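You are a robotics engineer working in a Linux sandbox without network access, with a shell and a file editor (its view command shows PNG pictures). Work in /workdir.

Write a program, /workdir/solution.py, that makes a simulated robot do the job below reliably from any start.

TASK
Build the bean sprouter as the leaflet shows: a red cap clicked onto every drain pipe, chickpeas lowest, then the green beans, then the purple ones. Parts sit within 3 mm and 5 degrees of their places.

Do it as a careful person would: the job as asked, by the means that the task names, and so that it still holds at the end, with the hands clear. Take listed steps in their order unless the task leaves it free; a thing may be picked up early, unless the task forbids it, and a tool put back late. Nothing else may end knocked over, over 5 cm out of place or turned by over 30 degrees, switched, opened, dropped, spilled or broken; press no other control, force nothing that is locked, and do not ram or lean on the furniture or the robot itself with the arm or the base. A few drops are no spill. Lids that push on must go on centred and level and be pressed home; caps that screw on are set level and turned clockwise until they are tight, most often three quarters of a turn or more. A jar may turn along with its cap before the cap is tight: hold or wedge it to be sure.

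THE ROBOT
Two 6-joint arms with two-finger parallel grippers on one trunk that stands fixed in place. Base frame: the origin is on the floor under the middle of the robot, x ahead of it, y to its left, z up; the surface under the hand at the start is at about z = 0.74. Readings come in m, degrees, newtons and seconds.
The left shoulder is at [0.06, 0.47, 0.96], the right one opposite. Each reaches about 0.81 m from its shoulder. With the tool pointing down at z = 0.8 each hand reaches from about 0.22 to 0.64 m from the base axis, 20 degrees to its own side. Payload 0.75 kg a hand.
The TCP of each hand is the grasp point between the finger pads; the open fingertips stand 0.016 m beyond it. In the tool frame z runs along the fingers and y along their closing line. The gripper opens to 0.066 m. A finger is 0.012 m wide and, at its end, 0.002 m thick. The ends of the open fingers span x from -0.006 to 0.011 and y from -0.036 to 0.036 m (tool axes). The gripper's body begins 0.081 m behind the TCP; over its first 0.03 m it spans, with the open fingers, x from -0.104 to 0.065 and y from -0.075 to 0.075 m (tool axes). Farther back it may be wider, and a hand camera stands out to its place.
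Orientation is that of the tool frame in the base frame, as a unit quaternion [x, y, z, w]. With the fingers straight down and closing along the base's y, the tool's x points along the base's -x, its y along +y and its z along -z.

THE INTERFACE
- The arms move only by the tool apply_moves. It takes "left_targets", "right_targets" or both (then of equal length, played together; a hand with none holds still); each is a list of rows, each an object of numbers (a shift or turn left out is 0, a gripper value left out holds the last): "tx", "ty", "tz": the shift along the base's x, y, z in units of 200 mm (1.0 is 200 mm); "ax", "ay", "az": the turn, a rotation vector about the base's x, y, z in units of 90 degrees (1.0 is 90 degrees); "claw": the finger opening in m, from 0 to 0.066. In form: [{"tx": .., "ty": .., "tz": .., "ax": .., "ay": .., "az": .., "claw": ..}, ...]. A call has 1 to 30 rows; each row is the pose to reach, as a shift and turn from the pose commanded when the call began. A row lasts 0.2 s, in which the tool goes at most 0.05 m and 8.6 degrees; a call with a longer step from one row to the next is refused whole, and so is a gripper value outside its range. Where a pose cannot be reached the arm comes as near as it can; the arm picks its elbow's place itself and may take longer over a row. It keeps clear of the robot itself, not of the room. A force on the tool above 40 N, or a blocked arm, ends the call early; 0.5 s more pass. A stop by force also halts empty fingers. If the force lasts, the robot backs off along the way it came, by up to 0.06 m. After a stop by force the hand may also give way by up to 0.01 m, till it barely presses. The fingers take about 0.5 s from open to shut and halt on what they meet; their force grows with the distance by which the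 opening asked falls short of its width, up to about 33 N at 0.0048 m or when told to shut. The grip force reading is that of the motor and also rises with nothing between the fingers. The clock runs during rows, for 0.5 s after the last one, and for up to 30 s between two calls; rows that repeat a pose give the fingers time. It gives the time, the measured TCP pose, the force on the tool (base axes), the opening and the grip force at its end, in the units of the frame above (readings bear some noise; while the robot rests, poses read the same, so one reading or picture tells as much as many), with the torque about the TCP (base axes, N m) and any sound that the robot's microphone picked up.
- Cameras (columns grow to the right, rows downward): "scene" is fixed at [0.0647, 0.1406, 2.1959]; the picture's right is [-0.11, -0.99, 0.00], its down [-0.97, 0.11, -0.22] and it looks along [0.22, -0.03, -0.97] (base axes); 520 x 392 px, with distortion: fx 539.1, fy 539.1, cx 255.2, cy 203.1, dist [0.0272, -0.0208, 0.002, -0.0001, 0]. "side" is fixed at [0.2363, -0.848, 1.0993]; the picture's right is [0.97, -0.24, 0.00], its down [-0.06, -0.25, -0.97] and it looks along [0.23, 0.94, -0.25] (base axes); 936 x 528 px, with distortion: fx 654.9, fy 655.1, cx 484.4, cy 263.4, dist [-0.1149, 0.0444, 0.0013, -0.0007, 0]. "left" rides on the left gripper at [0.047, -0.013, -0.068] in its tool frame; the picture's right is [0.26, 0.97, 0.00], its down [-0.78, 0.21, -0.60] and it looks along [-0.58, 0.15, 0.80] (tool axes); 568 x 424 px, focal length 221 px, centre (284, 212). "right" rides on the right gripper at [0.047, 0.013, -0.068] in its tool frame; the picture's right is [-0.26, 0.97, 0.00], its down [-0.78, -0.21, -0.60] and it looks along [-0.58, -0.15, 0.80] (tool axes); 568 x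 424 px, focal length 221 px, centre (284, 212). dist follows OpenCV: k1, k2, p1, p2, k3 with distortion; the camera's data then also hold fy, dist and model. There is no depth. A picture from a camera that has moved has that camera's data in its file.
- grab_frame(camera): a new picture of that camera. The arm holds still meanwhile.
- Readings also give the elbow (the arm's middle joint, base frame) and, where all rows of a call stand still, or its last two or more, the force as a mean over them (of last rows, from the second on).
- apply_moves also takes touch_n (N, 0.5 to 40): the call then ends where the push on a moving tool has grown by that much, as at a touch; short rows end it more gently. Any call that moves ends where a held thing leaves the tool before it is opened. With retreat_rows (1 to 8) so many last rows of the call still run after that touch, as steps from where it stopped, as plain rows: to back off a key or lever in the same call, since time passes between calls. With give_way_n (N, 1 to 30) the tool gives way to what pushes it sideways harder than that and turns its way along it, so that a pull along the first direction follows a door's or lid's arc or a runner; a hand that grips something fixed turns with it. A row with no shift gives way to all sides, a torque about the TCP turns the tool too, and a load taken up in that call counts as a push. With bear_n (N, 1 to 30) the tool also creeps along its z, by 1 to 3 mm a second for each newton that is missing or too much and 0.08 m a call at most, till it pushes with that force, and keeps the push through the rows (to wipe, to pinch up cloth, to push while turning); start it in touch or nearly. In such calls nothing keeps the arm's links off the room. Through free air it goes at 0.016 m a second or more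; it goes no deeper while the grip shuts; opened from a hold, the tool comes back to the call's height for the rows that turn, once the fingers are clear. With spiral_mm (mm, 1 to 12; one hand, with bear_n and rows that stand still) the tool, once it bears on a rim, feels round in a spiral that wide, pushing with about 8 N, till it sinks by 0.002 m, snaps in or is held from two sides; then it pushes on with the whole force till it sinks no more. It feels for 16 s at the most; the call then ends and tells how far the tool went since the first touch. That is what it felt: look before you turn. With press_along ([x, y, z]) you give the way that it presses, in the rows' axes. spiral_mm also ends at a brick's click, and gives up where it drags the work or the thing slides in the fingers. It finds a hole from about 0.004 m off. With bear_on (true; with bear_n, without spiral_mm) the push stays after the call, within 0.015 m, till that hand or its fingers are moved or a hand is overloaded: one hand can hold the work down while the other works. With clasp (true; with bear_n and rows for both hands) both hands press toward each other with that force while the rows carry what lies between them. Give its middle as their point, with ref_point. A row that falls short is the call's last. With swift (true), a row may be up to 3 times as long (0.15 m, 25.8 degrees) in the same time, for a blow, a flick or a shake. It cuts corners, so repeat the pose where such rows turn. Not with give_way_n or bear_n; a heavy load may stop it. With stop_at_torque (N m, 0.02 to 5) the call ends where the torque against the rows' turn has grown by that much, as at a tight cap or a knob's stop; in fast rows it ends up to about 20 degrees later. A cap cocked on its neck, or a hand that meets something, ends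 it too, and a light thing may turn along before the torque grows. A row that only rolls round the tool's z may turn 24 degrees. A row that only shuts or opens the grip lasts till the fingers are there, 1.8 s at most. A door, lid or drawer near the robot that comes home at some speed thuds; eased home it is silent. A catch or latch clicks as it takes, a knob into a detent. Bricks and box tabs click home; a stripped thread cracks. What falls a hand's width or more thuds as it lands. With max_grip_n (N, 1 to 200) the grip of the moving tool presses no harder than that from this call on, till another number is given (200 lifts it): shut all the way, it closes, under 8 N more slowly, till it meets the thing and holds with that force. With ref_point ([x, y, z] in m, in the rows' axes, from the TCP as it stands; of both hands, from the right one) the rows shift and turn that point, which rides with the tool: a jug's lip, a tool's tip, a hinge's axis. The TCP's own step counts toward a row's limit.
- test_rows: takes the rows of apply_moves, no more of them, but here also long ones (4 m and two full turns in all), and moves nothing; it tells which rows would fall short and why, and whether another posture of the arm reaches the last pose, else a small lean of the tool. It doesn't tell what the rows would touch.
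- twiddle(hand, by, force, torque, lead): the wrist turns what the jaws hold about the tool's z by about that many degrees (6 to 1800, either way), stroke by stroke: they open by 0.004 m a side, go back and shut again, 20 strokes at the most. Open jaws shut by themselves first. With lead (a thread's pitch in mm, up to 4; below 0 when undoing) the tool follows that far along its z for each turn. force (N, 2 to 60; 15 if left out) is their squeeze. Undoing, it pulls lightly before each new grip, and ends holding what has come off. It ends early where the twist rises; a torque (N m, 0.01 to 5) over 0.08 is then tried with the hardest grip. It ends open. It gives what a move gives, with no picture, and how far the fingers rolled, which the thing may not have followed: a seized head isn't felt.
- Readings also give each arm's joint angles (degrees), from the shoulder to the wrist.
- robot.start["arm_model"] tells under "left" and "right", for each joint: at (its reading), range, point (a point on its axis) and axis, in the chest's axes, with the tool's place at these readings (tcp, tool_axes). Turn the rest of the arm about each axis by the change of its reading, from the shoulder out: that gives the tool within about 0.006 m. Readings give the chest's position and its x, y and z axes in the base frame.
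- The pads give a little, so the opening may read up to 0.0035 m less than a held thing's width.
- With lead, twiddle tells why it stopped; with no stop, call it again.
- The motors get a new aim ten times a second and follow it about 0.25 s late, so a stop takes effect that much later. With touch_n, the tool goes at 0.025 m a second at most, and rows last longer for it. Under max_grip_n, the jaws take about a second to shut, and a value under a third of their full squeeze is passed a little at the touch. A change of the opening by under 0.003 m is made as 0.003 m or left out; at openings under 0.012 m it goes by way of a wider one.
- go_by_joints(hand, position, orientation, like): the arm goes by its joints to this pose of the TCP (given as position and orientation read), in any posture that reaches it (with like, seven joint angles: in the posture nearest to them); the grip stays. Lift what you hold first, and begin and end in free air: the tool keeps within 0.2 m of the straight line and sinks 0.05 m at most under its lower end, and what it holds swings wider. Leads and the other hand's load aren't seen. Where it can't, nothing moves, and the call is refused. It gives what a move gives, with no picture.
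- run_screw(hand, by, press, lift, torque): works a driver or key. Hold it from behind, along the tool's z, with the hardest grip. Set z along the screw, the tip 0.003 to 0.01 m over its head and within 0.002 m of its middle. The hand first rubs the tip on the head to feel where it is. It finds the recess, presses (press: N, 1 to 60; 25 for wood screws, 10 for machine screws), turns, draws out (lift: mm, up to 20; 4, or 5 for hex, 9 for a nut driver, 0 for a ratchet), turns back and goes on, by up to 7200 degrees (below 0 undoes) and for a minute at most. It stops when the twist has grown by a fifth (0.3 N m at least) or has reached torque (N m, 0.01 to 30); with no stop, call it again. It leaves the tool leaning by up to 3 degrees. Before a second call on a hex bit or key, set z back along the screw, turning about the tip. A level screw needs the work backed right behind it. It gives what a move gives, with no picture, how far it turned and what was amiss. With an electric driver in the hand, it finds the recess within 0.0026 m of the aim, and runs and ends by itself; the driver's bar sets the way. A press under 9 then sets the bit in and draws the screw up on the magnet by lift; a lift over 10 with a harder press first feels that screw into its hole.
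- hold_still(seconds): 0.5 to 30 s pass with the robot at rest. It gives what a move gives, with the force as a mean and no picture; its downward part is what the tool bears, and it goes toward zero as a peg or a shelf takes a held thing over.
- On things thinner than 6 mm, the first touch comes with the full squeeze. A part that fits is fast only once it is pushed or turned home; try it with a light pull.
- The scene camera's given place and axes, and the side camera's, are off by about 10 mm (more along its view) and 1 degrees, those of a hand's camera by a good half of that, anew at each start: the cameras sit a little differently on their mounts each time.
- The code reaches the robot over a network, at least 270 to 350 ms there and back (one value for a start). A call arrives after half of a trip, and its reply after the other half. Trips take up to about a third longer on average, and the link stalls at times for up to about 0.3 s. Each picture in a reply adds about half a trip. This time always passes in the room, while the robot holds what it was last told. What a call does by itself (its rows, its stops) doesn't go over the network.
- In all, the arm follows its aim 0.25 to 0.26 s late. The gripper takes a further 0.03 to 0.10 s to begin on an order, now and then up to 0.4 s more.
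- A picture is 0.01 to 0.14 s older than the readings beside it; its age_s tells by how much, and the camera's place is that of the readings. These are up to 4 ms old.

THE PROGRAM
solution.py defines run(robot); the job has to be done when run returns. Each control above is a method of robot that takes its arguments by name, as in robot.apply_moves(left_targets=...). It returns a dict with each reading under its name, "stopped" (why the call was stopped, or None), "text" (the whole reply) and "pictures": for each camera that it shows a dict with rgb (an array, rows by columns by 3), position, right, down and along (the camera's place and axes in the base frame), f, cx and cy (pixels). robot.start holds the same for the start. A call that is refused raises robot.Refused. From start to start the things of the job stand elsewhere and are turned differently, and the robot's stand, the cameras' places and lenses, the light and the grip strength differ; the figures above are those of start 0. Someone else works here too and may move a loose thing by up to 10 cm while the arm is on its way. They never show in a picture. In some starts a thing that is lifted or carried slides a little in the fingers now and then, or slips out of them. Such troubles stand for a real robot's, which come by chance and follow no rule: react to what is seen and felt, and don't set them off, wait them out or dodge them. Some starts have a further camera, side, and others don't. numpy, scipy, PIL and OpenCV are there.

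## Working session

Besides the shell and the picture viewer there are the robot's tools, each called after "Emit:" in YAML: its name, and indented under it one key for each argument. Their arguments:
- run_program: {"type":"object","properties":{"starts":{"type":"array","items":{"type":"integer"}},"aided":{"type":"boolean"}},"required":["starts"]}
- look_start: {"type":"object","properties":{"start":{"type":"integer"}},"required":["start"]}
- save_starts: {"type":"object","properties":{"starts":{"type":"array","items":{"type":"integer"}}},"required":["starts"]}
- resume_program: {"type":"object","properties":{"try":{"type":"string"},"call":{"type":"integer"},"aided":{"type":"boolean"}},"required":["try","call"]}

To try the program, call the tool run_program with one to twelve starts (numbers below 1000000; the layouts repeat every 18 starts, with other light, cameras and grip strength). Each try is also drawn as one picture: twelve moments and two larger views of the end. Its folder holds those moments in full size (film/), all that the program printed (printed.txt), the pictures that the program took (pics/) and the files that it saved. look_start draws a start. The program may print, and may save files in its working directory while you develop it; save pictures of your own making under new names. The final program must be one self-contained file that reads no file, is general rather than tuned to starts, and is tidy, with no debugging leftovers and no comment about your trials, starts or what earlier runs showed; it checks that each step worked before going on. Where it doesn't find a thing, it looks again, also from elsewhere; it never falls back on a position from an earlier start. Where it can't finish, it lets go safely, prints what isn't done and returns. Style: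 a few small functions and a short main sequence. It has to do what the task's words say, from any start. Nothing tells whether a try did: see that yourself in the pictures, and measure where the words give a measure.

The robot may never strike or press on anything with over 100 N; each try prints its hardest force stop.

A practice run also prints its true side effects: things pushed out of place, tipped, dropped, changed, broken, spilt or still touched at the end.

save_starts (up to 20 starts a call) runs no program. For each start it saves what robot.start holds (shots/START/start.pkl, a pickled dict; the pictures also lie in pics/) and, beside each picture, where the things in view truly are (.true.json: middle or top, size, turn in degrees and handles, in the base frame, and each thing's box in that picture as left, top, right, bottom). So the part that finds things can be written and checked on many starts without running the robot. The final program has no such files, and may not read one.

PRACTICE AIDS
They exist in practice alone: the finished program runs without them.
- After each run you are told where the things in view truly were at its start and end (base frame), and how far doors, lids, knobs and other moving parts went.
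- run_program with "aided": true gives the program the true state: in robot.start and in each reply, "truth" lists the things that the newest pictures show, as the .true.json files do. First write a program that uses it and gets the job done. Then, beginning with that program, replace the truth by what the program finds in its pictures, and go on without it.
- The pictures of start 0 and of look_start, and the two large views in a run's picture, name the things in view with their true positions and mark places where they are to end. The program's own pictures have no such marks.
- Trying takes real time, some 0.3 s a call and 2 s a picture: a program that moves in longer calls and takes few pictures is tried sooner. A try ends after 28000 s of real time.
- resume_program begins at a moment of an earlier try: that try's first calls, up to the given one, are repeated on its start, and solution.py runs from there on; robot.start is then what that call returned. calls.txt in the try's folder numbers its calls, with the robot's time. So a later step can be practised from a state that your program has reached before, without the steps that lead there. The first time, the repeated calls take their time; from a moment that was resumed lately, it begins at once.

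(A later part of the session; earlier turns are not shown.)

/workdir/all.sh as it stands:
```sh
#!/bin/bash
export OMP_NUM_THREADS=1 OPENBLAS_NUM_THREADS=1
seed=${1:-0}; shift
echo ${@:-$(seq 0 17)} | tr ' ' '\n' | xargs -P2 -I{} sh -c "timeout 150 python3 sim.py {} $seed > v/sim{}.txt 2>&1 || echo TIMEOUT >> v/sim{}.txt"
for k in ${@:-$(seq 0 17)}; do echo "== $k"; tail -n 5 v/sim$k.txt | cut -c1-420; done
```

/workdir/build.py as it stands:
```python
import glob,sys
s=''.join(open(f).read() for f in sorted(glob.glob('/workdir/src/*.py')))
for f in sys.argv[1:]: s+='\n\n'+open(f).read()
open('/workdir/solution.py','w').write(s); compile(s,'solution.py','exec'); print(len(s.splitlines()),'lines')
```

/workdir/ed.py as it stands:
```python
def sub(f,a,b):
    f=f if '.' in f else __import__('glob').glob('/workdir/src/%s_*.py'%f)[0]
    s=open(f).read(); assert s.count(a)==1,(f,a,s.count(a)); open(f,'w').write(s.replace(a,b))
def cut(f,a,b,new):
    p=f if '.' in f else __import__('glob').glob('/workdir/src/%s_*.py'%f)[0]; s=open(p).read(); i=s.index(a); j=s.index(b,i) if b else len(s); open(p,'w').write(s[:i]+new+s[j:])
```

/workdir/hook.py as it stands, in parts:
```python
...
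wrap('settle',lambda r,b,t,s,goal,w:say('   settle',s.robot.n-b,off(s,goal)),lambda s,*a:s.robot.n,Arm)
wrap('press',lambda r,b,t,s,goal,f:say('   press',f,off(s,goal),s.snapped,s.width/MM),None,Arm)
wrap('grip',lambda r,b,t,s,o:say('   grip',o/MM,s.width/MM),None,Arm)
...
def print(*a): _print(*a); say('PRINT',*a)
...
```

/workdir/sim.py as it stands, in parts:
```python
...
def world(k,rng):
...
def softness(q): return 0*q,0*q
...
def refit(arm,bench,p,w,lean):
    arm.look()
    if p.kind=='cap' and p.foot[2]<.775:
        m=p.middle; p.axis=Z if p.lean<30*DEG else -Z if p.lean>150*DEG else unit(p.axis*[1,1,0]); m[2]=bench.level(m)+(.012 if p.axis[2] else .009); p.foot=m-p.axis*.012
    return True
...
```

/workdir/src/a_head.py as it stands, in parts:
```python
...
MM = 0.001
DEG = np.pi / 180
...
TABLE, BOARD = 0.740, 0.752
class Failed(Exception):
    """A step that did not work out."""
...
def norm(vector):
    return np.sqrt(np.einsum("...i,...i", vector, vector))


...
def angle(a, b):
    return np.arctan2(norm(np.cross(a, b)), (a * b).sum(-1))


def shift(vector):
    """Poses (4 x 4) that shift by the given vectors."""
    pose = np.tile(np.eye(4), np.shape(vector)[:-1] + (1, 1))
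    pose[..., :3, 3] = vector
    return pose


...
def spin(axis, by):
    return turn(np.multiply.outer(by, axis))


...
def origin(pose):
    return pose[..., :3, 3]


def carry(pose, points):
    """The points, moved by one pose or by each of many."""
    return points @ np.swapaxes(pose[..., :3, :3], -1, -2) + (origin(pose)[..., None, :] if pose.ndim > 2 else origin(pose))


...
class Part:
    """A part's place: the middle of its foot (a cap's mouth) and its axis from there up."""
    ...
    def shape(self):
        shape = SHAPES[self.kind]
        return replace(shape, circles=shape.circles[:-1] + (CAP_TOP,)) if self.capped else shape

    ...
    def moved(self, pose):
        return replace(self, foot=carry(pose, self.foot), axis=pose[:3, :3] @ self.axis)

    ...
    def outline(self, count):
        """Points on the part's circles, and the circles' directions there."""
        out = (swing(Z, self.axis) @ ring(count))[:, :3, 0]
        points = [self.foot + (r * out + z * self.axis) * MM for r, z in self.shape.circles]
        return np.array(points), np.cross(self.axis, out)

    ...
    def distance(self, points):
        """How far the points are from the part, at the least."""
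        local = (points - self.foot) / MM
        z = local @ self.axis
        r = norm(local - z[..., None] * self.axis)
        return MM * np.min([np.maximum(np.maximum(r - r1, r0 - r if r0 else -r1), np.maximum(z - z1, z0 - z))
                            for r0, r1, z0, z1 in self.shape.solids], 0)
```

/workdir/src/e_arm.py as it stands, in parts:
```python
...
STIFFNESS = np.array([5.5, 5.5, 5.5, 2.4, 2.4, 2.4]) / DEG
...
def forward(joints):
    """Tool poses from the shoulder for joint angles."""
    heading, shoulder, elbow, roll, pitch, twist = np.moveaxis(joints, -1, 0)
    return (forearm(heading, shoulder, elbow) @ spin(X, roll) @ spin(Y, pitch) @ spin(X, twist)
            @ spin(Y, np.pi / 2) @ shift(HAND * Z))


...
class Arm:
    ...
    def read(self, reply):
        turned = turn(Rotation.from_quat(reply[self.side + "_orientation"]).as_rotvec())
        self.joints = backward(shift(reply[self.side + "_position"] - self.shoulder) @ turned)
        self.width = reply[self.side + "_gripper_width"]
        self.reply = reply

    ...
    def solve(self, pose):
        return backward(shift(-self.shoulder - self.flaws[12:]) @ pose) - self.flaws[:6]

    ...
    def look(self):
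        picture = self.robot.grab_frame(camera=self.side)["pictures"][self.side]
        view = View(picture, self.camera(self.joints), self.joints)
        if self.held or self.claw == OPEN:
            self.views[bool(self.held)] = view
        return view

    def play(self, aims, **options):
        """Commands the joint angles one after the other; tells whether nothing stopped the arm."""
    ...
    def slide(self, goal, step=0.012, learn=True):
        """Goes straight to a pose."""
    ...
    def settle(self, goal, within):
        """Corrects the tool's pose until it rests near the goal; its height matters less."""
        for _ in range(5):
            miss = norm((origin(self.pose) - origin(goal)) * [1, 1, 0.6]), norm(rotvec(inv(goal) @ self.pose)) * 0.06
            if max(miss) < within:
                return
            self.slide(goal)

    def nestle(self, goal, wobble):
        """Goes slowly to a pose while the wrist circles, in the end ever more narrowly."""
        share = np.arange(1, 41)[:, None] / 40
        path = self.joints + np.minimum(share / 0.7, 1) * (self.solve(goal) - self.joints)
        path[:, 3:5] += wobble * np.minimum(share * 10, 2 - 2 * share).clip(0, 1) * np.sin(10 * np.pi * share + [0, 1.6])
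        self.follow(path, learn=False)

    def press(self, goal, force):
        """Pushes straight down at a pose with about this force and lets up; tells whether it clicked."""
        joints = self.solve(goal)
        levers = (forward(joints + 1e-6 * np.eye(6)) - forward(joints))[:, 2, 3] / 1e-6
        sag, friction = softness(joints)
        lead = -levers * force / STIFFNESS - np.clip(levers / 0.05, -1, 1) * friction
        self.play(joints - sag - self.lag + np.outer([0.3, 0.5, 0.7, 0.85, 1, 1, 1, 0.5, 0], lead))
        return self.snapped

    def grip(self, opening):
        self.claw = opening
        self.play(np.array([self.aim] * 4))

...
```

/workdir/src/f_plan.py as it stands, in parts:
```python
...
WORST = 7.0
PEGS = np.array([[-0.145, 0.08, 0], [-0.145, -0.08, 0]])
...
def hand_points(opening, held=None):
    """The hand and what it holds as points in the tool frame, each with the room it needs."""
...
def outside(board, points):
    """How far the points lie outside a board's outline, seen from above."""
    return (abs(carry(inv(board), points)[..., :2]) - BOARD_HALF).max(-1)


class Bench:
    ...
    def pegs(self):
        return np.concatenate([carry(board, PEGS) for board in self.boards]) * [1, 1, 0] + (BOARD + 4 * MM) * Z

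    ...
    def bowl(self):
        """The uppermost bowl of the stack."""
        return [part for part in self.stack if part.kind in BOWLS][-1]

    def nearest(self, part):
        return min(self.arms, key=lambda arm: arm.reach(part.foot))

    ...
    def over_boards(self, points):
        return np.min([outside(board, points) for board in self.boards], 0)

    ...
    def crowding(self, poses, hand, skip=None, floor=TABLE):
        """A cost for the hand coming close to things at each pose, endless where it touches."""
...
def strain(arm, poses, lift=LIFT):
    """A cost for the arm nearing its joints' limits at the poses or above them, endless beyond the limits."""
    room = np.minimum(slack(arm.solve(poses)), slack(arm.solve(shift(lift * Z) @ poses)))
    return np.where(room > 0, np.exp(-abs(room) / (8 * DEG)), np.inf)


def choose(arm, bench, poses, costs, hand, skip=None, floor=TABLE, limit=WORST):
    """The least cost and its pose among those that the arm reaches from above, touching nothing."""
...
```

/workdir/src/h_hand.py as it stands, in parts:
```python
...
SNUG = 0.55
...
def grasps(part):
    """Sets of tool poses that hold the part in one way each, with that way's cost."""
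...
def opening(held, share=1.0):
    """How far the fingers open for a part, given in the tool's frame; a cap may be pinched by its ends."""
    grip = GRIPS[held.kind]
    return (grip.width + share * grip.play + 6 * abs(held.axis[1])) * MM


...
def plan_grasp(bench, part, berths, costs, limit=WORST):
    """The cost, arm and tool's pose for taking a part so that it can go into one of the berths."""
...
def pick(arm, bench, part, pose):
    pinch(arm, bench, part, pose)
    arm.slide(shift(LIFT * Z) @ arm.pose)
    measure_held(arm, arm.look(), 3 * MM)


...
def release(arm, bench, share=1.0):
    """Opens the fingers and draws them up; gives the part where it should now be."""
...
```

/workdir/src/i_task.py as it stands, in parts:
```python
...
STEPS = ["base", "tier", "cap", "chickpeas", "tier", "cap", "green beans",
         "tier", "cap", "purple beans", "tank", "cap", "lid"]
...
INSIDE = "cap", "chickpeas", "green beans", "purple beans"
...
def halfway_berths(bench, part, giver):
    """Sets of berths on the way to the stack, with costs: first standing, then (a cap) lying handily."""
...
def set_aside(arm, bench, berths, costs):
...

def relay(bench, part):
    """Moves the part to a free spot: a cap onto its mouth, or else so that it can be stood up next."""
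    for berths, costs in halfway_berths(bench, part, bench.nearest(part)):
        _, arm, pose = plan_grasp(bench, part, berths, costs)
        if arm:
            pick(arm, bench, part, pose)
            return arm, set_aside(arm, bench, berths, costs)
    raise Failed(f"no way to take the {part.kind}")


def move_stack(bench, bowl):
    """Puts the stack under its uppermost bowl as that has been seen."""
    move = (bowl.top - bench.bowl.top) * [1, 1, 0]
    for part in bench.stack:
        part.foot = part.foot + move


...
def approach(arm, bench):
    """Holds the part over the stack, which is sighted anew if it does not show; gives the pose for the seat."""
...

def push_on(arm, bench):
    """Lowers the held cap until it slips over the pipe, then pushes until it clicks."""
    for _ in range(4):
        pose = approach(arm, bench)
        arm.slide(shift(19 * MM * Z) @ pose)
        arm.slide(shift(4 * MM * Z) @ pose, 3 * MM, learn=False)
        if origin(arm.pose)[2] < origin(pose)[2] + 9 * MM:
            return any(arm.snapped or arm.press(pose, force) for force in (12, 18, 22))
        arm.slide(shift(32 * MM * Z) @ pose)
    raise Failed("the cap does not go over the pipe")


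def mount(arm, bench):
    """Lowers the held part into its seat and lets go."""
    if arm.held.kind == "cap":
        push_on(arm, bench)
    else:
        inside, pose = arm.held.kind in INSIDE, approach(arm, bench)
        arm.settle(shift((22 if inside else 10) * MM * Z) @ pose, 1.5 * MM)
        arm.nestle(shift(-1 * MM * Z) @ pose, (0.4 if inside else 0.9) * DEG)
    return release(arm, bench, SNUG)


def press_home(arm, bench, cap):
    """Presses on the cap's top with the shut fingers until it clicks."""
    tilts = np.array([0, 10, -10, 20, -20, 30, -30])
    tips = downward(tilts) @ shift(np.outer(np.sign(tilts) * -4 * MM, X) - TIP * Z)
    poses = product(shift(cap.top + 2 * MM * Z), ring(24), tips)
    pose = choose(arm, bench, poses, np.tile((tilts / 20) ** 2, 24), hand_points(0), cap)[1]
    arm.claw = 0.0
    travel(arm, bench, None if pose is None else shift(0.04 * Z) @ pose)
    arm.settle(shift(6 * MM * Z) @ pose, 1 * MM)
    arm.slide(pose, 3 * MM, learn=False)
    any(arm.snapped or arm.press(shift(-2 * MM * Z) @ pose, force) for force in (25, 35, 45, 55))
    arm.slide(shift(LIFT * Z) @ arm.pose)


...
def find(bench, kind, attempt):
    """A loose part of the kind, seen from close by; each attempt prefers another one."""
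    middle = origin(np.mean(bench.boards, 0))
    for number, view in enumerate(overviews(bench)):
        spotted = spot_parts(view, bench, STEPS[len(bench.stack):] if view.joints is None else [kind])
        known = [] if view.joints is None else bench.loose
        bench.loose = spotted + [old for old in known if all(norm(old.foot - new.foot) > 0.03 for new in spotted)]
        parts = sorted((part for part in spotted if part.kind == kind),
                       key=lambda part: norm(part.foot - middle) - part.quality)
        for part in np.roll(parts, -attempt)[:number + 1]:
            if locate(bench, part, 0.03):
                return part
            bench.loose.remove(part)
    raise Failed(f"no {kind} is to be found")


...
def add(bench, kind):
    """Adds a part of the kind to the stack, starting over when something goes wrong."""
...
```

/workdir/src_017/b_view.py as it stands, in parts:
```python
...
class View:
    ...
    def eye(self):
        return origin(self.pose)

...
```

```bash
cd /workdir && export OMP_NUM_THREADS=1 OPENBLAS_NUM_THREADS=1; python3 - <<'E'
from ed import *
cut('i','def push_on','def press_home','''def push_on(arm, bench):
    """Lowers the held cap until it slips over the pipe, then pushes until it clicks; gives the seat's pose."""
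    for _ in range(4):
        pose = approach(arm, bench)
        arm.slide(shift(19 * MM * Z) @ pose)
        arm.slide(shift(4 * MM * Z) @ pose, 3 * MM, learn=False)
        if origin(arm.pose)[2] < origin(pose)[2] + 9 * MM:
            arm.press(pose, (12, 18, 22))
            return pose
        arm.slide(shift(32 * MM * Z) @ pose)
    raise Failed("the cap does not go over the pipe")


def lower_in(arm, bench):
    """Lowers the held part with a wobble that lets it find its seat; gives the seat's pose."""
    inside, pose = arm.held.kind in INSIDE, approach(arm, bench)
    arm.settle(shift((22 if inside else 10) * MM * Z) @ pose, 1.5 * MM)
    arm.nestle(shift(-1 * MM * Z) @ pose, (0.4 if inside else 0.9) * DEG)
    return pose


def mount(arm, bench):
    """Puts the held part in its seat, takes back what the arm has strayed sideways under the push, and lets go."""
    pose = push_on(arm, bench) if arm.held.kind == "cap" else lower_in(arm, bench)
    strayed = (origin(arm.pose) - origin(pose)) * [1, 1, 0]
    if norm(strayed) > 0.8 * MM:
        arm.nestle(shift(-strayed) @ arm.pose, 0.4 * DEG)
    return release(arm, bench, SNUG)


''')
sub('i','''    any(arm.snapped or arm.press(shift(-2 * MM * Z) @ pose, force) for force in (25, 35, 45, 55))
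''','''    arm.press(shift(-2 * MM * Z) @ pose, (25, 35, 45, 55))
''')
cut('e','    def press(','    def grip(','''    def press(self, goal, forces):
        """Pushes straight down at a pose with one force after the other, until there is a click."""
        joints = self.solve(goal)
        levers = (forward(joints + 1e-6 * np.eye(6)) - forward(joints))[:, 2, 3] / 1e-6
        sag, friction = softness(joints)
        for force in forces:
            if self.snapped:
                return
            lead = -levers * force / STIFFNESS - np.clip(levers / 0.05, -1, 1) * friction
            self.play(joints - sag - self.lag + np.outer([0.3, 0.5, 0.7, 0.85, 1, 1, 1, 0.5, 0], lead))

''')
E
sed -i "s/wrap('press',lambda r,b,t,s,goal,f:say('   press',f,/wrap('press',lambda r,b,t,s,goal,f:say('   press',s.robot.n-b,/; s/s.snapped,s.width\/MM),None,Arm)/s.snapped,s.width\/MM),lambda s,*a:s.robot.n,Arm)/" hook.py; grep -n "wrap('press" hook.py; cat sim.py | head -70
```

```text
51:wrap('press',lambda r,b,t,s,goal,f:say('   press',s.robot.n-b,off(s,goal),s.snapped,s.width/MM),lambda s,*a:s.robot.n,Arm)
"""kinematic dry run with perfect vision: python3 sim.py layout [seed] [-v]"""
exec(open('dev.py').read()); LOG.append({})
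def world(k,rng):
    T=json.load(open(f'shots/{k}/pics/000_scene.true.json'))['things']
    more=json.load(open(f'shots/{k+18}/pics/000_scene.true.json'))['things']+sum([load(d)['log'][0]['truth'] for d in glob.glob('runs/013_*') if int(d.split('start')[1])%18==k],[])
    for t in more:
        if not any(u['name']==t['name'] and np.allclose(u['centre'],t['centre'],atol=.01) for u in T): T.append(t)
    boards=[shift(t['centre'])@spin(Z,(t['yaw']+90)*DEG) for t in T if 'board' in t['name']]; parts=[]
    for t in T:
        if t['name'] in NAMES:
            if t['name']=='siphon cap': t['yaw']=rng.uniform(0,360); t.setdefault('tilt',90)
            p=tpart(t)
            while p.kind=='cap' and p.middle[2]<.755 and min(outside(b,p.outline(16)[0]).min() for b in boards)<-.0005: t['yaw']=rng.uniform(0,360); p=tpart(t)
            if p.kind=='tier' and t.get('tilt',0)>3: a=(spin(Z,70*DEG)@spin(Y,t['tilt']*DEG))[:3,2]; p=Part('tier',p.middle-a*.022,a)
            parts.append(p)
    return boards,parts
class Rob:
    class Refused(Exception): pass
    def __init__(s,k): s.start=pickle.load(open(f'shots/{k}/start.pkl','rb')); s.r=dict(s.start); s.n=0; s.t=0; s.P={h:shift(s.start[h+'_position'])@turn(Rotation.from_quat(s.start[h+'_orientation']).as_rotvec()) for h in('left','right')}; s.worst=9
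    def rep(s):
        s.n+=1; s.t+=.85
        for h in s.P: s.r[h+'_position']=origin(s.P[h]).tolist(); s.r[h+'_orientation']=Rotation.from_matrix(s.P[h][:3,:3]).as_quat().tolist()
        return dict(s.r,heard='snap' if any(f.name=='press' for f in traceback.extract_stack()) else '')
    def go_by_joints(s,hand,position,orientation,like): s.P[hand]=shift(position)@turn(Rotation.from_quat(orientation).as_rotvec()); return s.rep()
    def apply_moves(s,**kw):
        for h in s.P:
            if h+'_targets' in kw:
                P0=s.P[h].copy(); arm=[a for a in B.arms if a.side==h][0]; assert len(kw[h+'_targets'])<=30
                for r in kw[h+'_targets']:
                    P=turn(np.array([r['ax'],r['ay'],r['az']])*90*DEG)@P0; P[:3,3]=origin(P0)+.2*np.array([r['tx'],r['ty'],r['tz']]); d=inv(s.P[h])@P
                    assert norm(origin(d))<.05 and norm(rotvec(d))<8.6*DEG; s.P[h]=P; s.t+=.2
                    if norm(origin(d))>.014:
                        g=B.gaps(carry(P,hand_points(arm.claw,arm.held)[0])).min(1)
                        if g.min()<.006: print('  close',s.n,h,g.argmin(),g.min()/MM,[f.name for f in traceback.extract_stack()[-12:] if f.name!='g'][-7:-3])
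                    if slack(backward(shift(-arm.shoulder)@P))<-4*DEG: print('  limit',backward(shift(-arm.shoulder)@P)/DEG)
        return s.rep()
    def grab_frame(s,camera): s.n+=1; s.t+=2.4; return dict(pictures=s.start['pictures'])
STIFFNESS*=1e3
def softness(q): return 0*q,0*q
k=int(sys.argv[1]); rng=np.random.default_rng(int(sys.argv[2]) if len(sys.argv)>2 else 0); rob=Rob(k); B=Bench(rob); B.boards,B.loose=world(k,rng); NOTES=[]
def say(*a):
    if '-v' in sys.argv: print(*a)
    if 'plan' in a[0]: NOTES.append('%s:%s%s/%.1f'%(a[1][:3],a[3] and a[3][0],a[4] and a[4][5:],a[2]))
def dump(r): pass
def refit(arm,bench,p,w,lean):
    arm.look()
    if p.kind=='cap' and p.foot[2]<.775:
        m=p.middle; p.axis=Z if p.lean<30*DEG else -Z if p.lean>150*DEG else unit(p.axis*[1,1,0]); m[2]=bench.level(m)+(.012 if p.axis[2] else .009); p.foot=m-p.axis*.012
    return True
def measure_held(arm,v,d): return arm.held.moved(arm.pose)
def gripping(arm): return arm.held is not None
def fit_round(view,g,*a): LAST[0]=g; return replace(g,quality=1)
def scene_view(bench):
    for arm in bench.arms: put_away(arm,bench)
    v=copy.copy(B.arms[0].views[0]); v.joints=None; return v
def spot_parts(view,bench,kinds): return list(bench.loose)
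for a in B.arms: a.park(); a.doubt=.012
if '-i' in sys.argv: raise SystemExit
t0=time.time()
try:
    for kind in STEPS:
        if any(p.kind==kind for p in B.loose): add(B,kind)
        else: print('missing',kind); B.stack.append(seat_for(B,kind))
except Failed as e: print('FAILED',e)
print(k,'site',B.stack[0].foot[:2]/MM,'calls',rob.n,'time %.0f cpu %.0f'%(rob.t,time.time()-t0),' '.join(NOTES))
```

```bash
cd /workdir && ./all.sh 1 2>&1 | cut -c1-330
```

```text
== 0
0 site [330.  45.] calls 383 time 1025 cpu 26 tie:l0/0.2 cap:NoneNone/7.0 cap:l20/2.5 cap:l35/2.6 cap:l10/0.7 chi:r10/1.2 tie:l0/0.2 cap:r28/1.7 cap:r10/0.8 gre:r10/0.9 tie:l0/0.3 cap:l35/2.2 cap:l0/0.6 pur:r10/0.8 tan:l0/0.2 cap:r28/1.8 cap:r10/0.8 lid:r20/0.6
== 1
1 site [325.  45.] calls 362 time 975 cpu 25 tie:l0/0.3 cap:l20/2.3 cap:l0/0.7 chi:r10/1.1 tie:l0/0.2 cap:r28/1.3 cap:r10/0.7 gre:r10/0.7 tie:l11/0.2 cap:l28/4.0 cap:l0/0.6 pur:r10/0.8 tan:l0/0.2 cap:r28/1.8 cap:r10/0.9 lid:r20/0.5
== 2
2 site [325.  30.] calls 367 time 988 cpu 23 tie:l0/0.3 cap:l35/6.3 cap:l10/0.9 chi:r10/1.0 tie:l0/0.3 cap:l28/2.3 cap:l0/0.6 gre:r10/0.8 tie:l13/0.3 cap:r28/1.6 cap:r10/0.7 pur:r10/0.8 tan:l0/0.2 cap:r20/3.9 cap:r10/0.7 lid:r20/0.5
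== 3
3 site [370. 110.] calls 392 time 1037 cpu 28 tie:l0/0.3 cap:NoneNone/7.0 cap:l10/1.0 cap:l35/1.7 cap:l0/0.5 chi:r28/2.9 tie:l11/0.2 cap:l20/3.0 cap:l0/0.5 gre:r28/2.0 tie:l0/0.3 cap:r28/1.7 cap:l10/1.2 pur:l20/2.0 tan:l0/0.2 cap:NoneNone/7.0 cap:r0/0.4 cap:l10/1.2 lid:r35/1.3
== 4
4 site [330.  45.] calls 387 time 1035 cpu 27 tie:l0/0.3 cap:r28/2.2 cap:r10/0.7 chi:r10/1.0 tie:l0/0.2 cap:NoneNone/7.0 cap:r20/3.1 cap:r35/1.8 cap:r10/0.8 gre:r10/0.8 tie:l10/0.3 cap:l20/3.2 cap:l0/0.6 pur:r10/0.8 tan:l0/0.2 cap:l28/2.2 cap:l0/0.6 lid:r20/0.6
== 5
5 site [ 320. -125.] calls 404 time 1076 cpu 33 tie:l20/1.0 cap:r28/1.8 cap:r0/0.6 chi:r0/0.5 tie:l20/0.8 cap:NoneNone/7.0 cap:r10/0.6 cap:r35/1.7 cap:r0/0.6 gre:r0/0.7 tie:l31/0.8 cap:l28/3.3 cap:r10/1.1 pur:r0/0.4 tan:r10/0.6 cap:NoneNone/7.0 cap:l0/3.6 cap:l28/1.4 cap:r10/0.8 lid:r0/0.1
== 6
6 site [335. -15.] calls 364 time 965 cpu 23 tie:l0/0.4 cap:r28/2.9 cap:r0/0.5 chi:r0/0.6 tie:l0/0.2 cap:l20/2.4 cap:l0/0.6 gre:r0/0.6 tie:l12/0.4 cap:l28/2.7 cap:l10/0.7 pur:r0/0.5 tan:l0/0.2 cap:r28/1.5 cap:r0/0.6 lid:r10/0.3
== 7
7 site [320.  40.] calls 367 time 988 cpu 25 tie:l0/0.3 cap:l35/2.7 cap:l0/0.6 chi:r10/0.9 tie:l11/0.2 cap:l28/1.6 cap:l0/0.7 gre:r10/0.7 tie:l11/0.2 cap:r28/1.5 cap:r10/0.7 pur:r10/0.7 tan:l0/0.2 cap:r28/2.0 cap:r10/0.8 lid:r20/0.5
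== 8
8 site [380.  45.] calls 366 time 989 cpu 23 tie:l0/0.4 cap:r20/3.7 cap:r10/0.8 chi:r20/1.9 tie:l0/0.3 cap:r28/3.7 cap:r10/1.0 gre:r20/1.6 tie:l0/0.2 cap:NoneNone/7.0 cap:l10/1.2 cap:l28/1.5 cap:l0/0.6 pur:r20/1.3 tan:l0/0.2 cap:l0/0.7 lid:r20/0.8
== 9
9 site [315. -15.] calls 366 time 978 cpu 25 tie:l0/0.4 cap:r28/3.0 cap:r10/0.7 chi:r0/0.6 tie:l0/0.3 cap:l28/1.8 cap:l0/0.6 gre:r0/0.5 tie:l0/0.3 cap:r28/2.1 cap:r10/0.8 pur:r0/0.5 tan:l0/0.2 cap:l28/2.9 cap:l10/0.7 lid:r10/0.3
== 10
10 site [380. -65.] calls 387 time 1043 cpu 28 tie:l20/1.1 cap:NoneNone/7.0 cap:r20/1.9 cap:r28/1.6 cap:r0/0.5 chi:r10/0.8 tie:l10/0.6 cap:NoneNone/7.0 cap:l20/2.8 cap:l28/1.6 cap:l20/1.4 gre:r10/0.8 tie:l10/0.5 cap:l35/3.3 cap:l20/1.3 pur:r0/0.5 tan:l20/0.6 cap:r0/0.8 lid:r0/0.2
== 11
11 site [330.  45.] calls 363 time 971 cpu 24 tie:l0/0.3 cap:l20/2.4 cap:l0/0.7 chi:r20/1.5 tie:l0/0.3 cap:r20/4.9 cap:r10/0.7 gre:r10/0.8 tie:l0/0.2 cap:NoneNone/7.0 cap:l10/1.3 cap:l28/1.7 cap:l0/0.7 pur:r10/0.8 tan:l0/0.2 cap:r10/1.1 lid:r20/0.5
== 12
12 site [330. -15.] calls 361 time 960 cpu 26 tie:l0/0.4 cap:l20/2.4 cap:l0/0.8 chi:r0/0.5 tie:l0/0.2 cap:NoneNone/7.0 cap:l10/1.2 cap:l28/1.7 cap:l10/0.8 gre:r0/0.7 tie:l0/0.3 cap:r28/3.3 cap:r0/0.5 pur:r0/0.5 tan:l0/0.3 cap:r10/0.7 lid:r10/0.3
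== 13
13 site [330.  40.] calls 366 time 985 cpu 25 tie:l0/0.3 cap:r20/6.6 cap:r10/0.7 chi:r10/1.1 tie:l0/0.3 cap:l28/2.1 cap:l0/0.6 gre:r10/0.9 tie:l10/0.2 cap:l35/2.6 cap:l0/0.7 pur:r10/0.9 tan:l0/0.2 cap:r28/2.5 cap:r10/0.9 lid:r20/0.5
== 14
14 site [325. -15.] calls 405 time 1065 cpu 32 tie:l0/0.4 cap:NoneNone/7.0 cap:r20/2.3 cap:r28/1.8 cap:r0/0.5 chi:r0/0.7 tie:l0/0.2 cap:NoneNone/7.0 cap:l20/4.9 cap:l28/1.7 cap:l10/0.8 gre:r0/0.6 tie:l0/0.3 cap:NoneNone/7.0 cap:l10/0.9 cap:l28/1.7 cap:l10/0.7 pur:r0/0.5 tan:l0/0.2 cap:r20/3.9 cap:r0/0.5 lid:r10/0.3
== 15
15 site [325.  45.] calls 347 time 924 cpu 22 tie:l0/0.3 cap:r28/4.4 cap:r10/0.6 chi:r10/1.0 tie:l0/0.2 cap:l28/1.5 cap:l0/0.5 gre:r10/0.7 tie:l0/0.3 cap:r28/1.6 cap:r10/0.7 pur:r10/0.7 tan:l0/0.2 cap:l0/0.8 lid:r20/0.5
== 16
16 site [315.  50.] calls 382 time 1014 cpu 27 tie:l0/0.3 cap:r28/2.5 cap:r10/0.8 chi:r10/0.8 tie:l0/0.3 cap:r28/3.6 cap:r10/0.8 gre:r10/0.7 tie:l0/0.2 cap:l20/3.0 cap:l0/0.5 pur:r10/0.7 tan:l0/0.2 cap:NoneNone/7.0 cap:l10/0.4 cap:l35/1.6 cap:l10/0.7 lid:r20/0.5
== 17
cap: no way to take the cap
cap: no way to take the cap
cap: no way to take the cap
cap: no way to take the cap
17 site [325.  45.] calls 363 time 958 cpu 32 tie:l0/0.3 cap:l20/4.5 cap:l0/0.6 chi:r10/1.3 tie:l0/0.2 cap:NoneNone/7.0 cap:NoneNone/7.0 cap:NoneNone/7.0 cap:l0/0.4 cap:l35/1.6 cap:l0/0.6 gre:r10/0.7 tie:l0/0.3 cap:NoneNone/7.0 cap:NoneNone/7.0 cap:r10/0.9 pur:r10/0.7 tan:l0/0.2 cap:NoneNone/7.0 cap:NoneNone/7.0 cap:NoneNone/7.0
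```

```bash
cd /workdir && export OMP_NUM_THREADS=1 OPENBLAS_NUM_THREADS=1; tail -n 12 v/sim17.txt | cut -c1-100; cat > t48.py <<'E'
import sys
src=open('sim.py').read().split("if '-i' in sys.argv")[0]; exec(src)
for p in B.loose:
    if p.kind=='cap': print(p.middle/MM,p.axis.round(2).tolist(),'peg',norm(B.pegs-p.middle).min()/MM,(B.pegs[norm(B.pegs-p.middle).argmin()]-p.middle)/MM,'edge',B.over_boards(p.middle)/MM, min((o.distance(p.middle)/MM,o.kind) for o in B.loose if o is not p))
E
python3 t48.py 17 1;  python3 t48.py 13 1; python3 t48.py 2 1; python3 t48.py 14 1
```

```text
cap: no way to take the cap
cap: no way to take the cap
cap: no way to take the cap
cap: no way to take the cap
17 site [325.  45.] calls 363 time 958 cpu 32 tie:l0/0.3 cap:l20/4.5 cap:l0/0.6 chi:r10/1.3 tie:l0/0
[292. 330. 761.] [-1.0, -0.07, 0.0] peg 63.83506128305599 [  8.6 -63.1  -5. ] edge -8.45747127631133 (np.float64(70.90941651429969), 'tank')
[293. 233. 761.] [0.95, -0.31, 0.0] peg 35.135534141457065 [ 7.6 33.9 -5. ] edge -17.90777302092586 (np.float64(56.6410227226299), 'tank')
[262. -61. 749.] [0.62, 0.79, 0.0] peg 66.87431270184564 [ 53.9 -39.    7. ] edge 32.7081396868529 (np.float64(113.77616066858732), 'purple beans')
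[ 311. -261.  764.] [0.0, 0.0, 1.0] peg 8.107116164459686 [-0.7  1.1 -8. ] edge -23.24191017758295 (np.float64(43.1249219725039), 'lid')
[316. 356. 761.] [-1.0, -0.07, 0.0] peg 34.597687784012415 [-4. 34. -5.] edge -26.499999999999996 (np.float64(49.11898020814321), 'tier')
[521. 352. 761.] [0.95, -0.31, 0.0] peg 212.48529360875784 [-209.   38.   -5.] edge -103.0 (np.float64(63.549153071027625), 'tier')
[ 295. -102.  761.] [0.62, 0.79, 0.0] peg 17.972200755611496 [17. -3. -5.] edge -5.499999999999977 (np.float64(45.880940239430046), 'purple beans')
[ 297. -250.  761.] [0.95, -0.32, 0.0] peg 21.794494717703387 [ 15. -15.  -5.] edge -7.500000000000035 (np.float64(58.21284650593432), 'lid')
[301. 249. 761.] [-1.0, -0.07, 0.0] peg 19.066658518693874 [  7.3 -16.9  -5. ] edge -14.618592620785158 (np.float64(52.66462165764898), 'tank')
[310. 321. 761.] [0.95, -0.31, 0.0] peg 71.29317791939829 [ 3.9 71.  -5. ] edge -21.100346301376888 (np.float64(62.13359163043614), 'cap')
[ 303. -224.  761.] [0.62, 0.79, 0.0] peg 54.29383426877692 [  3.9 -53.9  -5. ] edge -22.33710775805661 (np.float64(53.136279218066946), 'lid')
[ 264. -314.  749.] [0.95, -0.32, 0.02] peg 56.51623783362625 [42.9 36.1  7. ] edge 22.845972839047796 (np.float64(82.88744995134822), 'cap')
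[524. 374. 749.] [-1.0, -0.07, 0.0] peg 228.1424993288186 [-212.  -84.    7.] edge 19.000000000000018 (np.float64(41.739449558507374), 'tier')
[311. 112. 761.] [0.95, -0.31, 0.0] peg 18.708286933869715 [ 1. 18. -5.] edge -21.499999999999936 (np.float64(48.29285689825552), 'tank')
[ 262. -351.  749.] [0.62, 0.79, 0.02] peg 49.7203429764151 [ 46.9 -15.    7. ] edge 23.82783107578415 (np.float64(78.14355971613733), 'cap')
[ 267. -264.  752.] [0.0, -0.0, -1.0] peg 68.44542173579481 [36.3 57.9  4. ] edge 15.794620727571068 (np.float64(59.5877817147867), 'cap')
```

```bash
cd /workdir && export OMP_NUM_THREADS=1 OPENBLAS_NUM_THREADS=1; python3 sim.py 17 1 -v | grep -A2 -B1 "plan cap 7" | cut -c1-150 | head -40; python3 sim.py 17 1 -v | tail -12 | cut -c1-150
```

```text
STEP cap
  plan cap 7.0 None None
  plan cap 7.0 None None
cap: no way to take the cap
   grip 66.0 66.0
  plan cap 7.0 None None
  plan cap 0.4424249206319213 left tilt 0
   settle 0 [ 0.  0. -0.] [ 0.  0. -0.]
--
STEP cap
  plan cap 7.0 None None
  plan cap 7.0 None None
cap: no way to take the cap
   grip 66.0 66.0
--
STEP cap
  plan cap 7.0 None None
  plan cap 7.0 None None
cap: no way to take the cap
   grip 66.0 66.0
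  plan cap 7.0 None None
  plan cap 7.0 None None
cap: no way to take the cap
   grip 66.0 66.0
  plan lid 0.5504785095187998 right tilt 20
  stack moved [0. 0. 0.]
   settle 0 [-0.  0. -0.] [-0. -0. -0.]
   settle 0 [0. 0. 0.] [ 0. -0.  0.]
   grip 0.0 66.0
  line tilt 20 True tank [325.  45. 915.] lean 0.0 q 0.00 moved [0. 0. 0.]  est [ 0.  0. 80.]
   settle 1 [-0.  0.  0.] [0. 0. 0.]
   down [-0.  0.  0.] [0. 0. 0.] F [-0.9, -0.4, -0.5]
   grip 34.8 66.0
  release (array([325.,  45., 930.]), array([-0.,  0., 37.]), 'F', [-0.9, -0.4, -0.5])
DONE lid real 38
17 site [325.  45.] calls 363 time 958 cpu 38 tie:l0/0.3 cap:l20/4.5 cap:l0/0.6 chi:r10/1.3 tie:l0/0.2 cap:NoneNone/7.0 cap:NoneNone/7.0 cap:NoneNone/
```

```bash
cd /workdir && export OMP_NUM_THREADS=1 OPENBLAS_NUM_THREADS=1; cat > t49.py <<'E'
import sys
src=open('sim.py').read().split("if '-i' in sys.argv")[0]; exec(src)
B.stack=[Part('base',np.array([.325,.045,.74]),Z),Part('tier',np.array([.325,.045,.779]),Z)]; B.loose=[p for p in B.loose if p.kind!='base']
for p in B.loose:
    if p.kind=='cap':
        print(p.middle/MM,p.axis)
        for arm in B.arms:
            R=[]
            for poses,cost in grasps(p):
                held=p.moved(inv(poses[0])); hand=hand_points(opening(held)); s=strain(arm,poses); c=B.crowding(poses,hand,p)
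                R.append((cost+(s+c).min(),cost,s[(s+c).argmin()],c[(s+c).argmin()],angle(poses[0][:3,2],-Z)/DEG,abs(held.axis[1])))
            print('  ',arm.side,np.array(sorted(R)[:3]).round(1).tolist(), 'minstrain',min(r[2] for r in R))
E
python3 t49.py 17 1
```

```text
[292. 330. 761.] [-1.  -0.1  0. ]
   left [[0.2, 0.0, 0.1, 0.0, 0.0, 0.0], [0.2, 0.0, 0.1, 0.1, 0.0, 0.0], [0.2, 0.1, 0.0, 0.1, 10.0, 0.0]] minstrain 0.006320093008194513
   right [[inf, 0.0, inf, 0.0, 0.0, 0.0], [inf, 0.0, inf, 0.1, 0.0, 0.0], [inf, 0.0, inf, 0.1, 0.0, 1.0]] minstrain inf
[293. 233. 761.] [ 1.  -0.3  0. ]
   left [[0.3, 0.1, 0.0, 0.2, 10.0, 1.0], [0.4, 0.0, 0.1, 0.3, 0.0, 0.0], [0.4, 0.1, 0.0, 0.3, 10.0, 1.0]] minstrain 0.007622576697276296
   right [[inf, 0.0, inf, 0.3, 0.0, 0.0], [inf, 0.0, inf, 0.3, 0.0, 1.0], [inf, 0.0, inf, 0.3, 0.0, 1.0]] minstrain inf
[262. -61. 749.] [0.6 0.8 0. ]
   left [[1.1, 0.0, 0.4, 0.7, 0.0, 0.0], [1.2, 0.1, 0.2, 0.8, 10.0, 0.0], [1.8, 0.0, 0.4, 1.4, 0.0, 1.0]] minstrain 0.08557033743418158
   right [[0.8, 0.0, 0.0, 0.7, 0.0, 0.0], [1.0, 0.1, 0.1, 0.8, 10.0, 0.0], [1.4, 0.0, 0.0, 1.4, 0.0, 1.0]] minstrain 0.02810302054357036
[ 311. -261.  764.] [0. 0. 1.]
   left [[inf, 0.0, inf, 0.3, 0.0, 0.0], [inf, 0.1, inf, 0.2, 10.0, 0.0], [inf, 0.1, inf, 0.3, 10.0, 0.0]] minstrain inf
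   right [[0.3, 0.0, 0.1, 0.2, 0.0, 0.0], [0.4, 0.1, 0.0, 0.3, 10.0, 0.0], [0.4, 0.1, 0.0, 0.2, 10.0, 0.0]] minstrain 0.007374992563887652
```

```bash
cd /workdir && export OMP_NUM_THREADS=1 OPENBLAS_NUM_THREADS=1; cat > t49.py <<'E'
import sys
src=open('sim.py').read().split("if '-i' in sys.argv")[0]; exec(src)
old=relay
def relay(bench,p):
    try: return old(bench,p)
    except Failed:
        print(p.middle/MM,p.axis,[(q.kind,(q.middle/MM).round().tolist()) for q in bench.loose])
        for arm in B.arms:
            R=[]
            for poses,cost in grasps(p):
                held=p.moved(inv(poses[0])); hand=hand_points(opening(held)); s=strain(arm,poses); c=B.crowding(poses,hand,p)
                R.append((cost+(s+c).min(),cost,s[(s+c).argmin()],c[(s+c).argmin()],angle(poses[0][:3,2],-Z)/DEG,abs(held.axis[1]),choose(arm,bench,poses,cost,hand,p)[0]))
            print('  ',arm.side,np.array(sorted(R)[:4]).round(1).tolist())
        for b,c in halfway_berths(bench,p,bench.nearest(p)): print(np.unique((origin(b)[:,:2]/MM/20).round()*20,axis=0).tolist(),np.percentile(c,[0,10,50]))
        raise SystemExit
for kind in STEPS: add(B,kind)
E
python3 t49.py 17 1
```

```text
[262. -61. 749.] [0.6 0.8 0. ] [('tier', [619.0, 425.0, 774.0]), ('green beans', [548.0, -280.0, 766.0]), ('purple beans', [415.0, -112.0, 766.0]), ('tank', [401.0, 265.0, 774.0]), ('lid', [411.0, -256.0, 770.0]), ('cap', [292.0, 330.0, 761.0]), ('cap', [262.0, -61.0, 749.0]), ('cap', [311.0, -261.0, 764.0])]
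   left [[inf, 0.0, 0.4, inf, 0.0, 0.0, inf], [inf, 0.0, 0.4, inf, 0.0, 0.0, inf], [inf, 0.0, 0.4, inf, 0.0, 1.0, inf], [inf, 0.0, 0.4, inf, 0.0, 1.0, inf]]
   right [[inf, 0.0, 0.0, inf, 0.0, 0.0, inf], [inf, 0.0, 0.0, inf, 0.0, 1.0, inf], [inf, 0.0, 0.0, inf, 0.0, 1.0, inf], [inf, 0.0, 0.8, inf, 0.0, 0.0, inf]]
[[280.0, -360.0], [280.0, 140.0], [300.0, 160.0], [320.0, -360.0], [320.0, -180.0], [320.0, 160.0], [340.0, 140.0], [360.0, -360.0], [380.0, 120.0]] [0.  0.1 1.4]
[[260.0, -360.0], [260.0, -340.0], [260.0, 140.0], [260.0, 160.0], [280.0, -360.0], [280.0, -340.0], [280.0, 140.0], [280.0, 160.0], [300.0, -360.0], [300.0, -340.0], [300.0, -180.0], [300.0, -160.0], [300.0, 160.0], [300.0, 180.0], [320.0, -360.0], [320.0, -340.0], [320.0, -180.0], [320.0, -160.0], [320.0, 160.0], [320.0, 180.0], [340.0, -380.0], [340.0, -360.0], [340.0, -340.0], [340.0, 140.0], [340.0, 160.0], [360.0, -380.0], [360.0, -360.0], [360.0, -340.0], [360.0, 120.0], [360.0, 140.0], [360.0, 160.0], [380.0, 120.0], [380.0, 140.0], [400.0, 120.0], [400.0, 140.0]] [0.2 1.  nan]
numpy/lib/_function_base_impl.py:4671: RuntimeWarning: invalid value encountered in subtract
  diff_b_a = subtract(b, a)
```

```bash
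cd /workdir && export OMP_NUM_THREADS=1 OPENBLAS_NUM_THREADS=1; cat > t50.py <<'E'
import sys
sys.argv=['x','0','1']
src=open('sim.py').read().split("class Rob")[0]; exec(src)
for k in range(18):
    boards,parts=world(k,np.random.default_rng(0)); m=origin(np.mean(boards,0))
    print(k,(m[:2]/MM).round(),'gap %.0f'%(norm(origin(boards[0])-origin(boards[1]))/MM-290),'base',(parts[0].foot-m)[:2].round(3)/MM,' '.join('%s%s'%(((p.middle-m)[:2]/MM).round().astype(int),'^' if p.axis[2]>.9 else 'v' if p.axis[2]<-.9 else '') for p in parts if p.kind=='cap'))
E
python3 t50.py
```

```text
0 [456.  78.] gap 225 base [ 25. -16.] [-145  242] [-157  184] [-119 -236] [-198 -236]
1 [452.  67.] gap 196 base [60. -7.] [-154  307] [-159  236] [-169 -273] [-126 -419]
2 [451.  59.] gap 205 base [99.  2.] [-150  190] [-141  261] [-148 -283] [-187 -374]
3 [496. 113.] gap 172 base [61.  2.] [ -5 257] [-56 271] [-160 -243] [-152 -305]^
4 [457.  65.] gap 200 base [114.  -9.] [ 86 301] [-147  244] [-125 -401] [  19 -405]
5 [ 449. -140.] gap 189 base [80. -0.] [-58 412] [-143  398] [  98 -219] [-151 -213]
6 [465. -31.] gap 192 base [59. -3.] [-163  375] [-155  215] [-110 -165] [-143 -379]
7 [450.  63.] gap 204 base [23.  6.] [-68 245] [-38 291] [-156 -283] [-151 -365]
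8 [507.  65.] gap 200 base [-22.  -2.] [ 74 406] [-145  165]^ [-158 -193] [-165 -342]
9 [442. -40.] gap 208 base [102.  17.] [-146  270] [  8 269] [-142 -250] [-151 -156]
10 [507. -85.] gap 200 base [105.   0.] [-163  415] [-135  147] [-187 -207]v [-145 -325]^
11 [457.  65.] gap 200 base [32.  0.] [111 406] [-153  240] [-145 -165]^ [-112 -408]
12 [457. -35.] gap 200 base [ 40. -10.] [-83 406] [-163  263] [-194 -216]^ [-154 -412]
13 [457.  62.] gap 205 base [87.  4.] [-141  294] [ 64 290] [-162 -164] [-160 -312]
14 [454. -36.] gap 201 base [82.  7.] [ 70 410] [-143  148] [-192 -315] [-187 -228]v
15 [451.  60.] gap 191 base [108. -12.] [-110  406]^ [-169  206] [-135 -182] [ -12 -428]
16 [445.  70.] gap 191 base [88. -4.] [-160  370] [-102  261] [-158 -198] [-158 -346]
17 [455.  75.] gap 229 base [51. -4.] [-163  256] [-162  158] [-193 -136] [-144 -336]^
```

```bash
cd /workdir && export OMP_NUM_THREADS=1 OPENBLAS_NUM_THREADS=1; python3 - <<'E'
from ed import *
cut('i','def relay','def move_stack','''def relay(bench, part):
    """Moves the part to a free spot: a cap onto its mouth, or, where that is far harder, to be stood up next."""
    plan, limit = None, WORST
    for berths, costs in halfway_berths(bench, part, bench.nearest(part)):
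        cost, arm, pose = plan_grasp(bench, part, berths, costs, limit)
        if arm:
            plan, limit = (arm, pose, berths, costs), cost - 3
    if plan is None:
        raise Failed(f"no way to take the {part.kind}")
    arm, pose, berths, costs = plan
    pick(arm, bench, part, pose)
    return arm, set_aside(arm, bench, berths, costs)


''')
sub('i','''    """A loose part of the kind, seen from close by; each attempt prefers another one."""
    middle = origin(np.mean(bench.boards, 0))
''','''    """A loose part of the kind, seen from close by: the nearest to the stack, in later attempts another."""
    middle = bench.bowl.foot if bench.stack else origin(np.mean(bench.boards, 0))
''')
sub('i','np.roll(parts, -attempt)','np.roll(parts, -(attempt // 2))')
sub('sim.py','''def refit(arm,bench,p,w,lean):
    arm.look()
''','''def refit(arm,bench,p,w,lean):
    arm.look()
    if any(f.name=='find_on_stack' for f in traceback.extract_stack()) and p.kind!=bench.bowl.kind: return False
''')
sub('sim.py','''    return boards,parts
''','''    if len(sys.argv)>2 and int(sys.argv[2])>=10:
        m=origin(np.mean(boards,0)); rng=np.random.default_rng(int(sys.argv[2])*100+k); parts=[p for p in parts if p.kind!='cap']
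        for p in parts:
            old=p.foot
            for _ in range(20):
                p.foot=old+np.r_[rng.uniform(-.02,.02,2),0]
                if p.lean<.01 and all(norm((p.foot-q.foot)[:2])>(p.shape.radius+q.shape.radius+12)*MM for q in parts if q is not p) and (min(outside(b,p.foot) for b in boards)<-.03 or p.kind=='base' and min(outside(b,p.foot) for b in boards)>.065): break
                p.foot=old
        while sum(p.kind=='cap' for p in parts)<4:
            side=1 if sum(p.kind=='cap' for p in parts)<2 else -1
            c=m+[rng.uniform(-.2,-.11) if rng.random()<.7 else rng.uniform(-.1,.11),side*rng.uniform(.13,.42),0]; u=rng.random(); a=Z if u<.12 else -Z if u<.16 else spin(Z,rng.uniform(0,7))[:3,0]
            e=min(outside(b,c) for b in boards); c[2]=(BOARD if e<0 else TABLE)+(.012 if a[2] else .009); p=Part('cap',c-a*.012,a); O=p.outline(16)[0].reshape(-1,3)
            if (e<-.004 or min(outside(b,O).min() for b in boards)>0) and min(q.distance(O).min() for q in parts)>.02 and min(norm((O[:,None]-carry(b,PEGS))[...,:2]).min() for b in boards)>.004 and min(norm((c-carry(b,PEGS))[...,:2]).min() for b in boards)>.012: parts.append(p)
    return boards,parts
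''')
E
cat > allq.sh <<'E'
#!/bin/bash
export OMP_NUM_THREADS=1 OPENBLAS_NUM_THREADS=1
for s in "$@"; do for k in $(seq 0 17); do echo $k $s; done; done | xargs -P2 -L1 sh -c 'timeout 200 python3 sim.py $0 $1 > v/sim_$0_$1.txt 2>&1 || echo TIMEOUT >> v/sim_$0_$1.txt'
for s in "$@"; do for k in $(seq 0 17); do f=v/sim_${k}_$s.txt; [ $(wc -l < $f) -gt 1 ] && { echo "== $k $s"; sort $f | uniq -c | cut -c1-170 | head -5; }; done; done
for s in "$@"; do cat v/sim_*_$s.txt; done | grep -o "calls [0-9]*" | sort | cut -c7- | tr '\n' ' '
E
chmod +x allq.sh; ./allq.sh 1 10
```

```text
340 342 346 347 348 352 361 362 362 364 364 366 367 371 380 380 381 382 382 382 383 383 384 384 385 385 386 388 388 392 396 397 398 405 408 411 
```

```bash
cd /workdir && python3 build.py hook.py && rm -rf src_022 && cp -r src src_022
(nohup ./allq.sh 11 12 13 14 > v/allq.txt 2>&1 &)
```

```text
1587 lines
```

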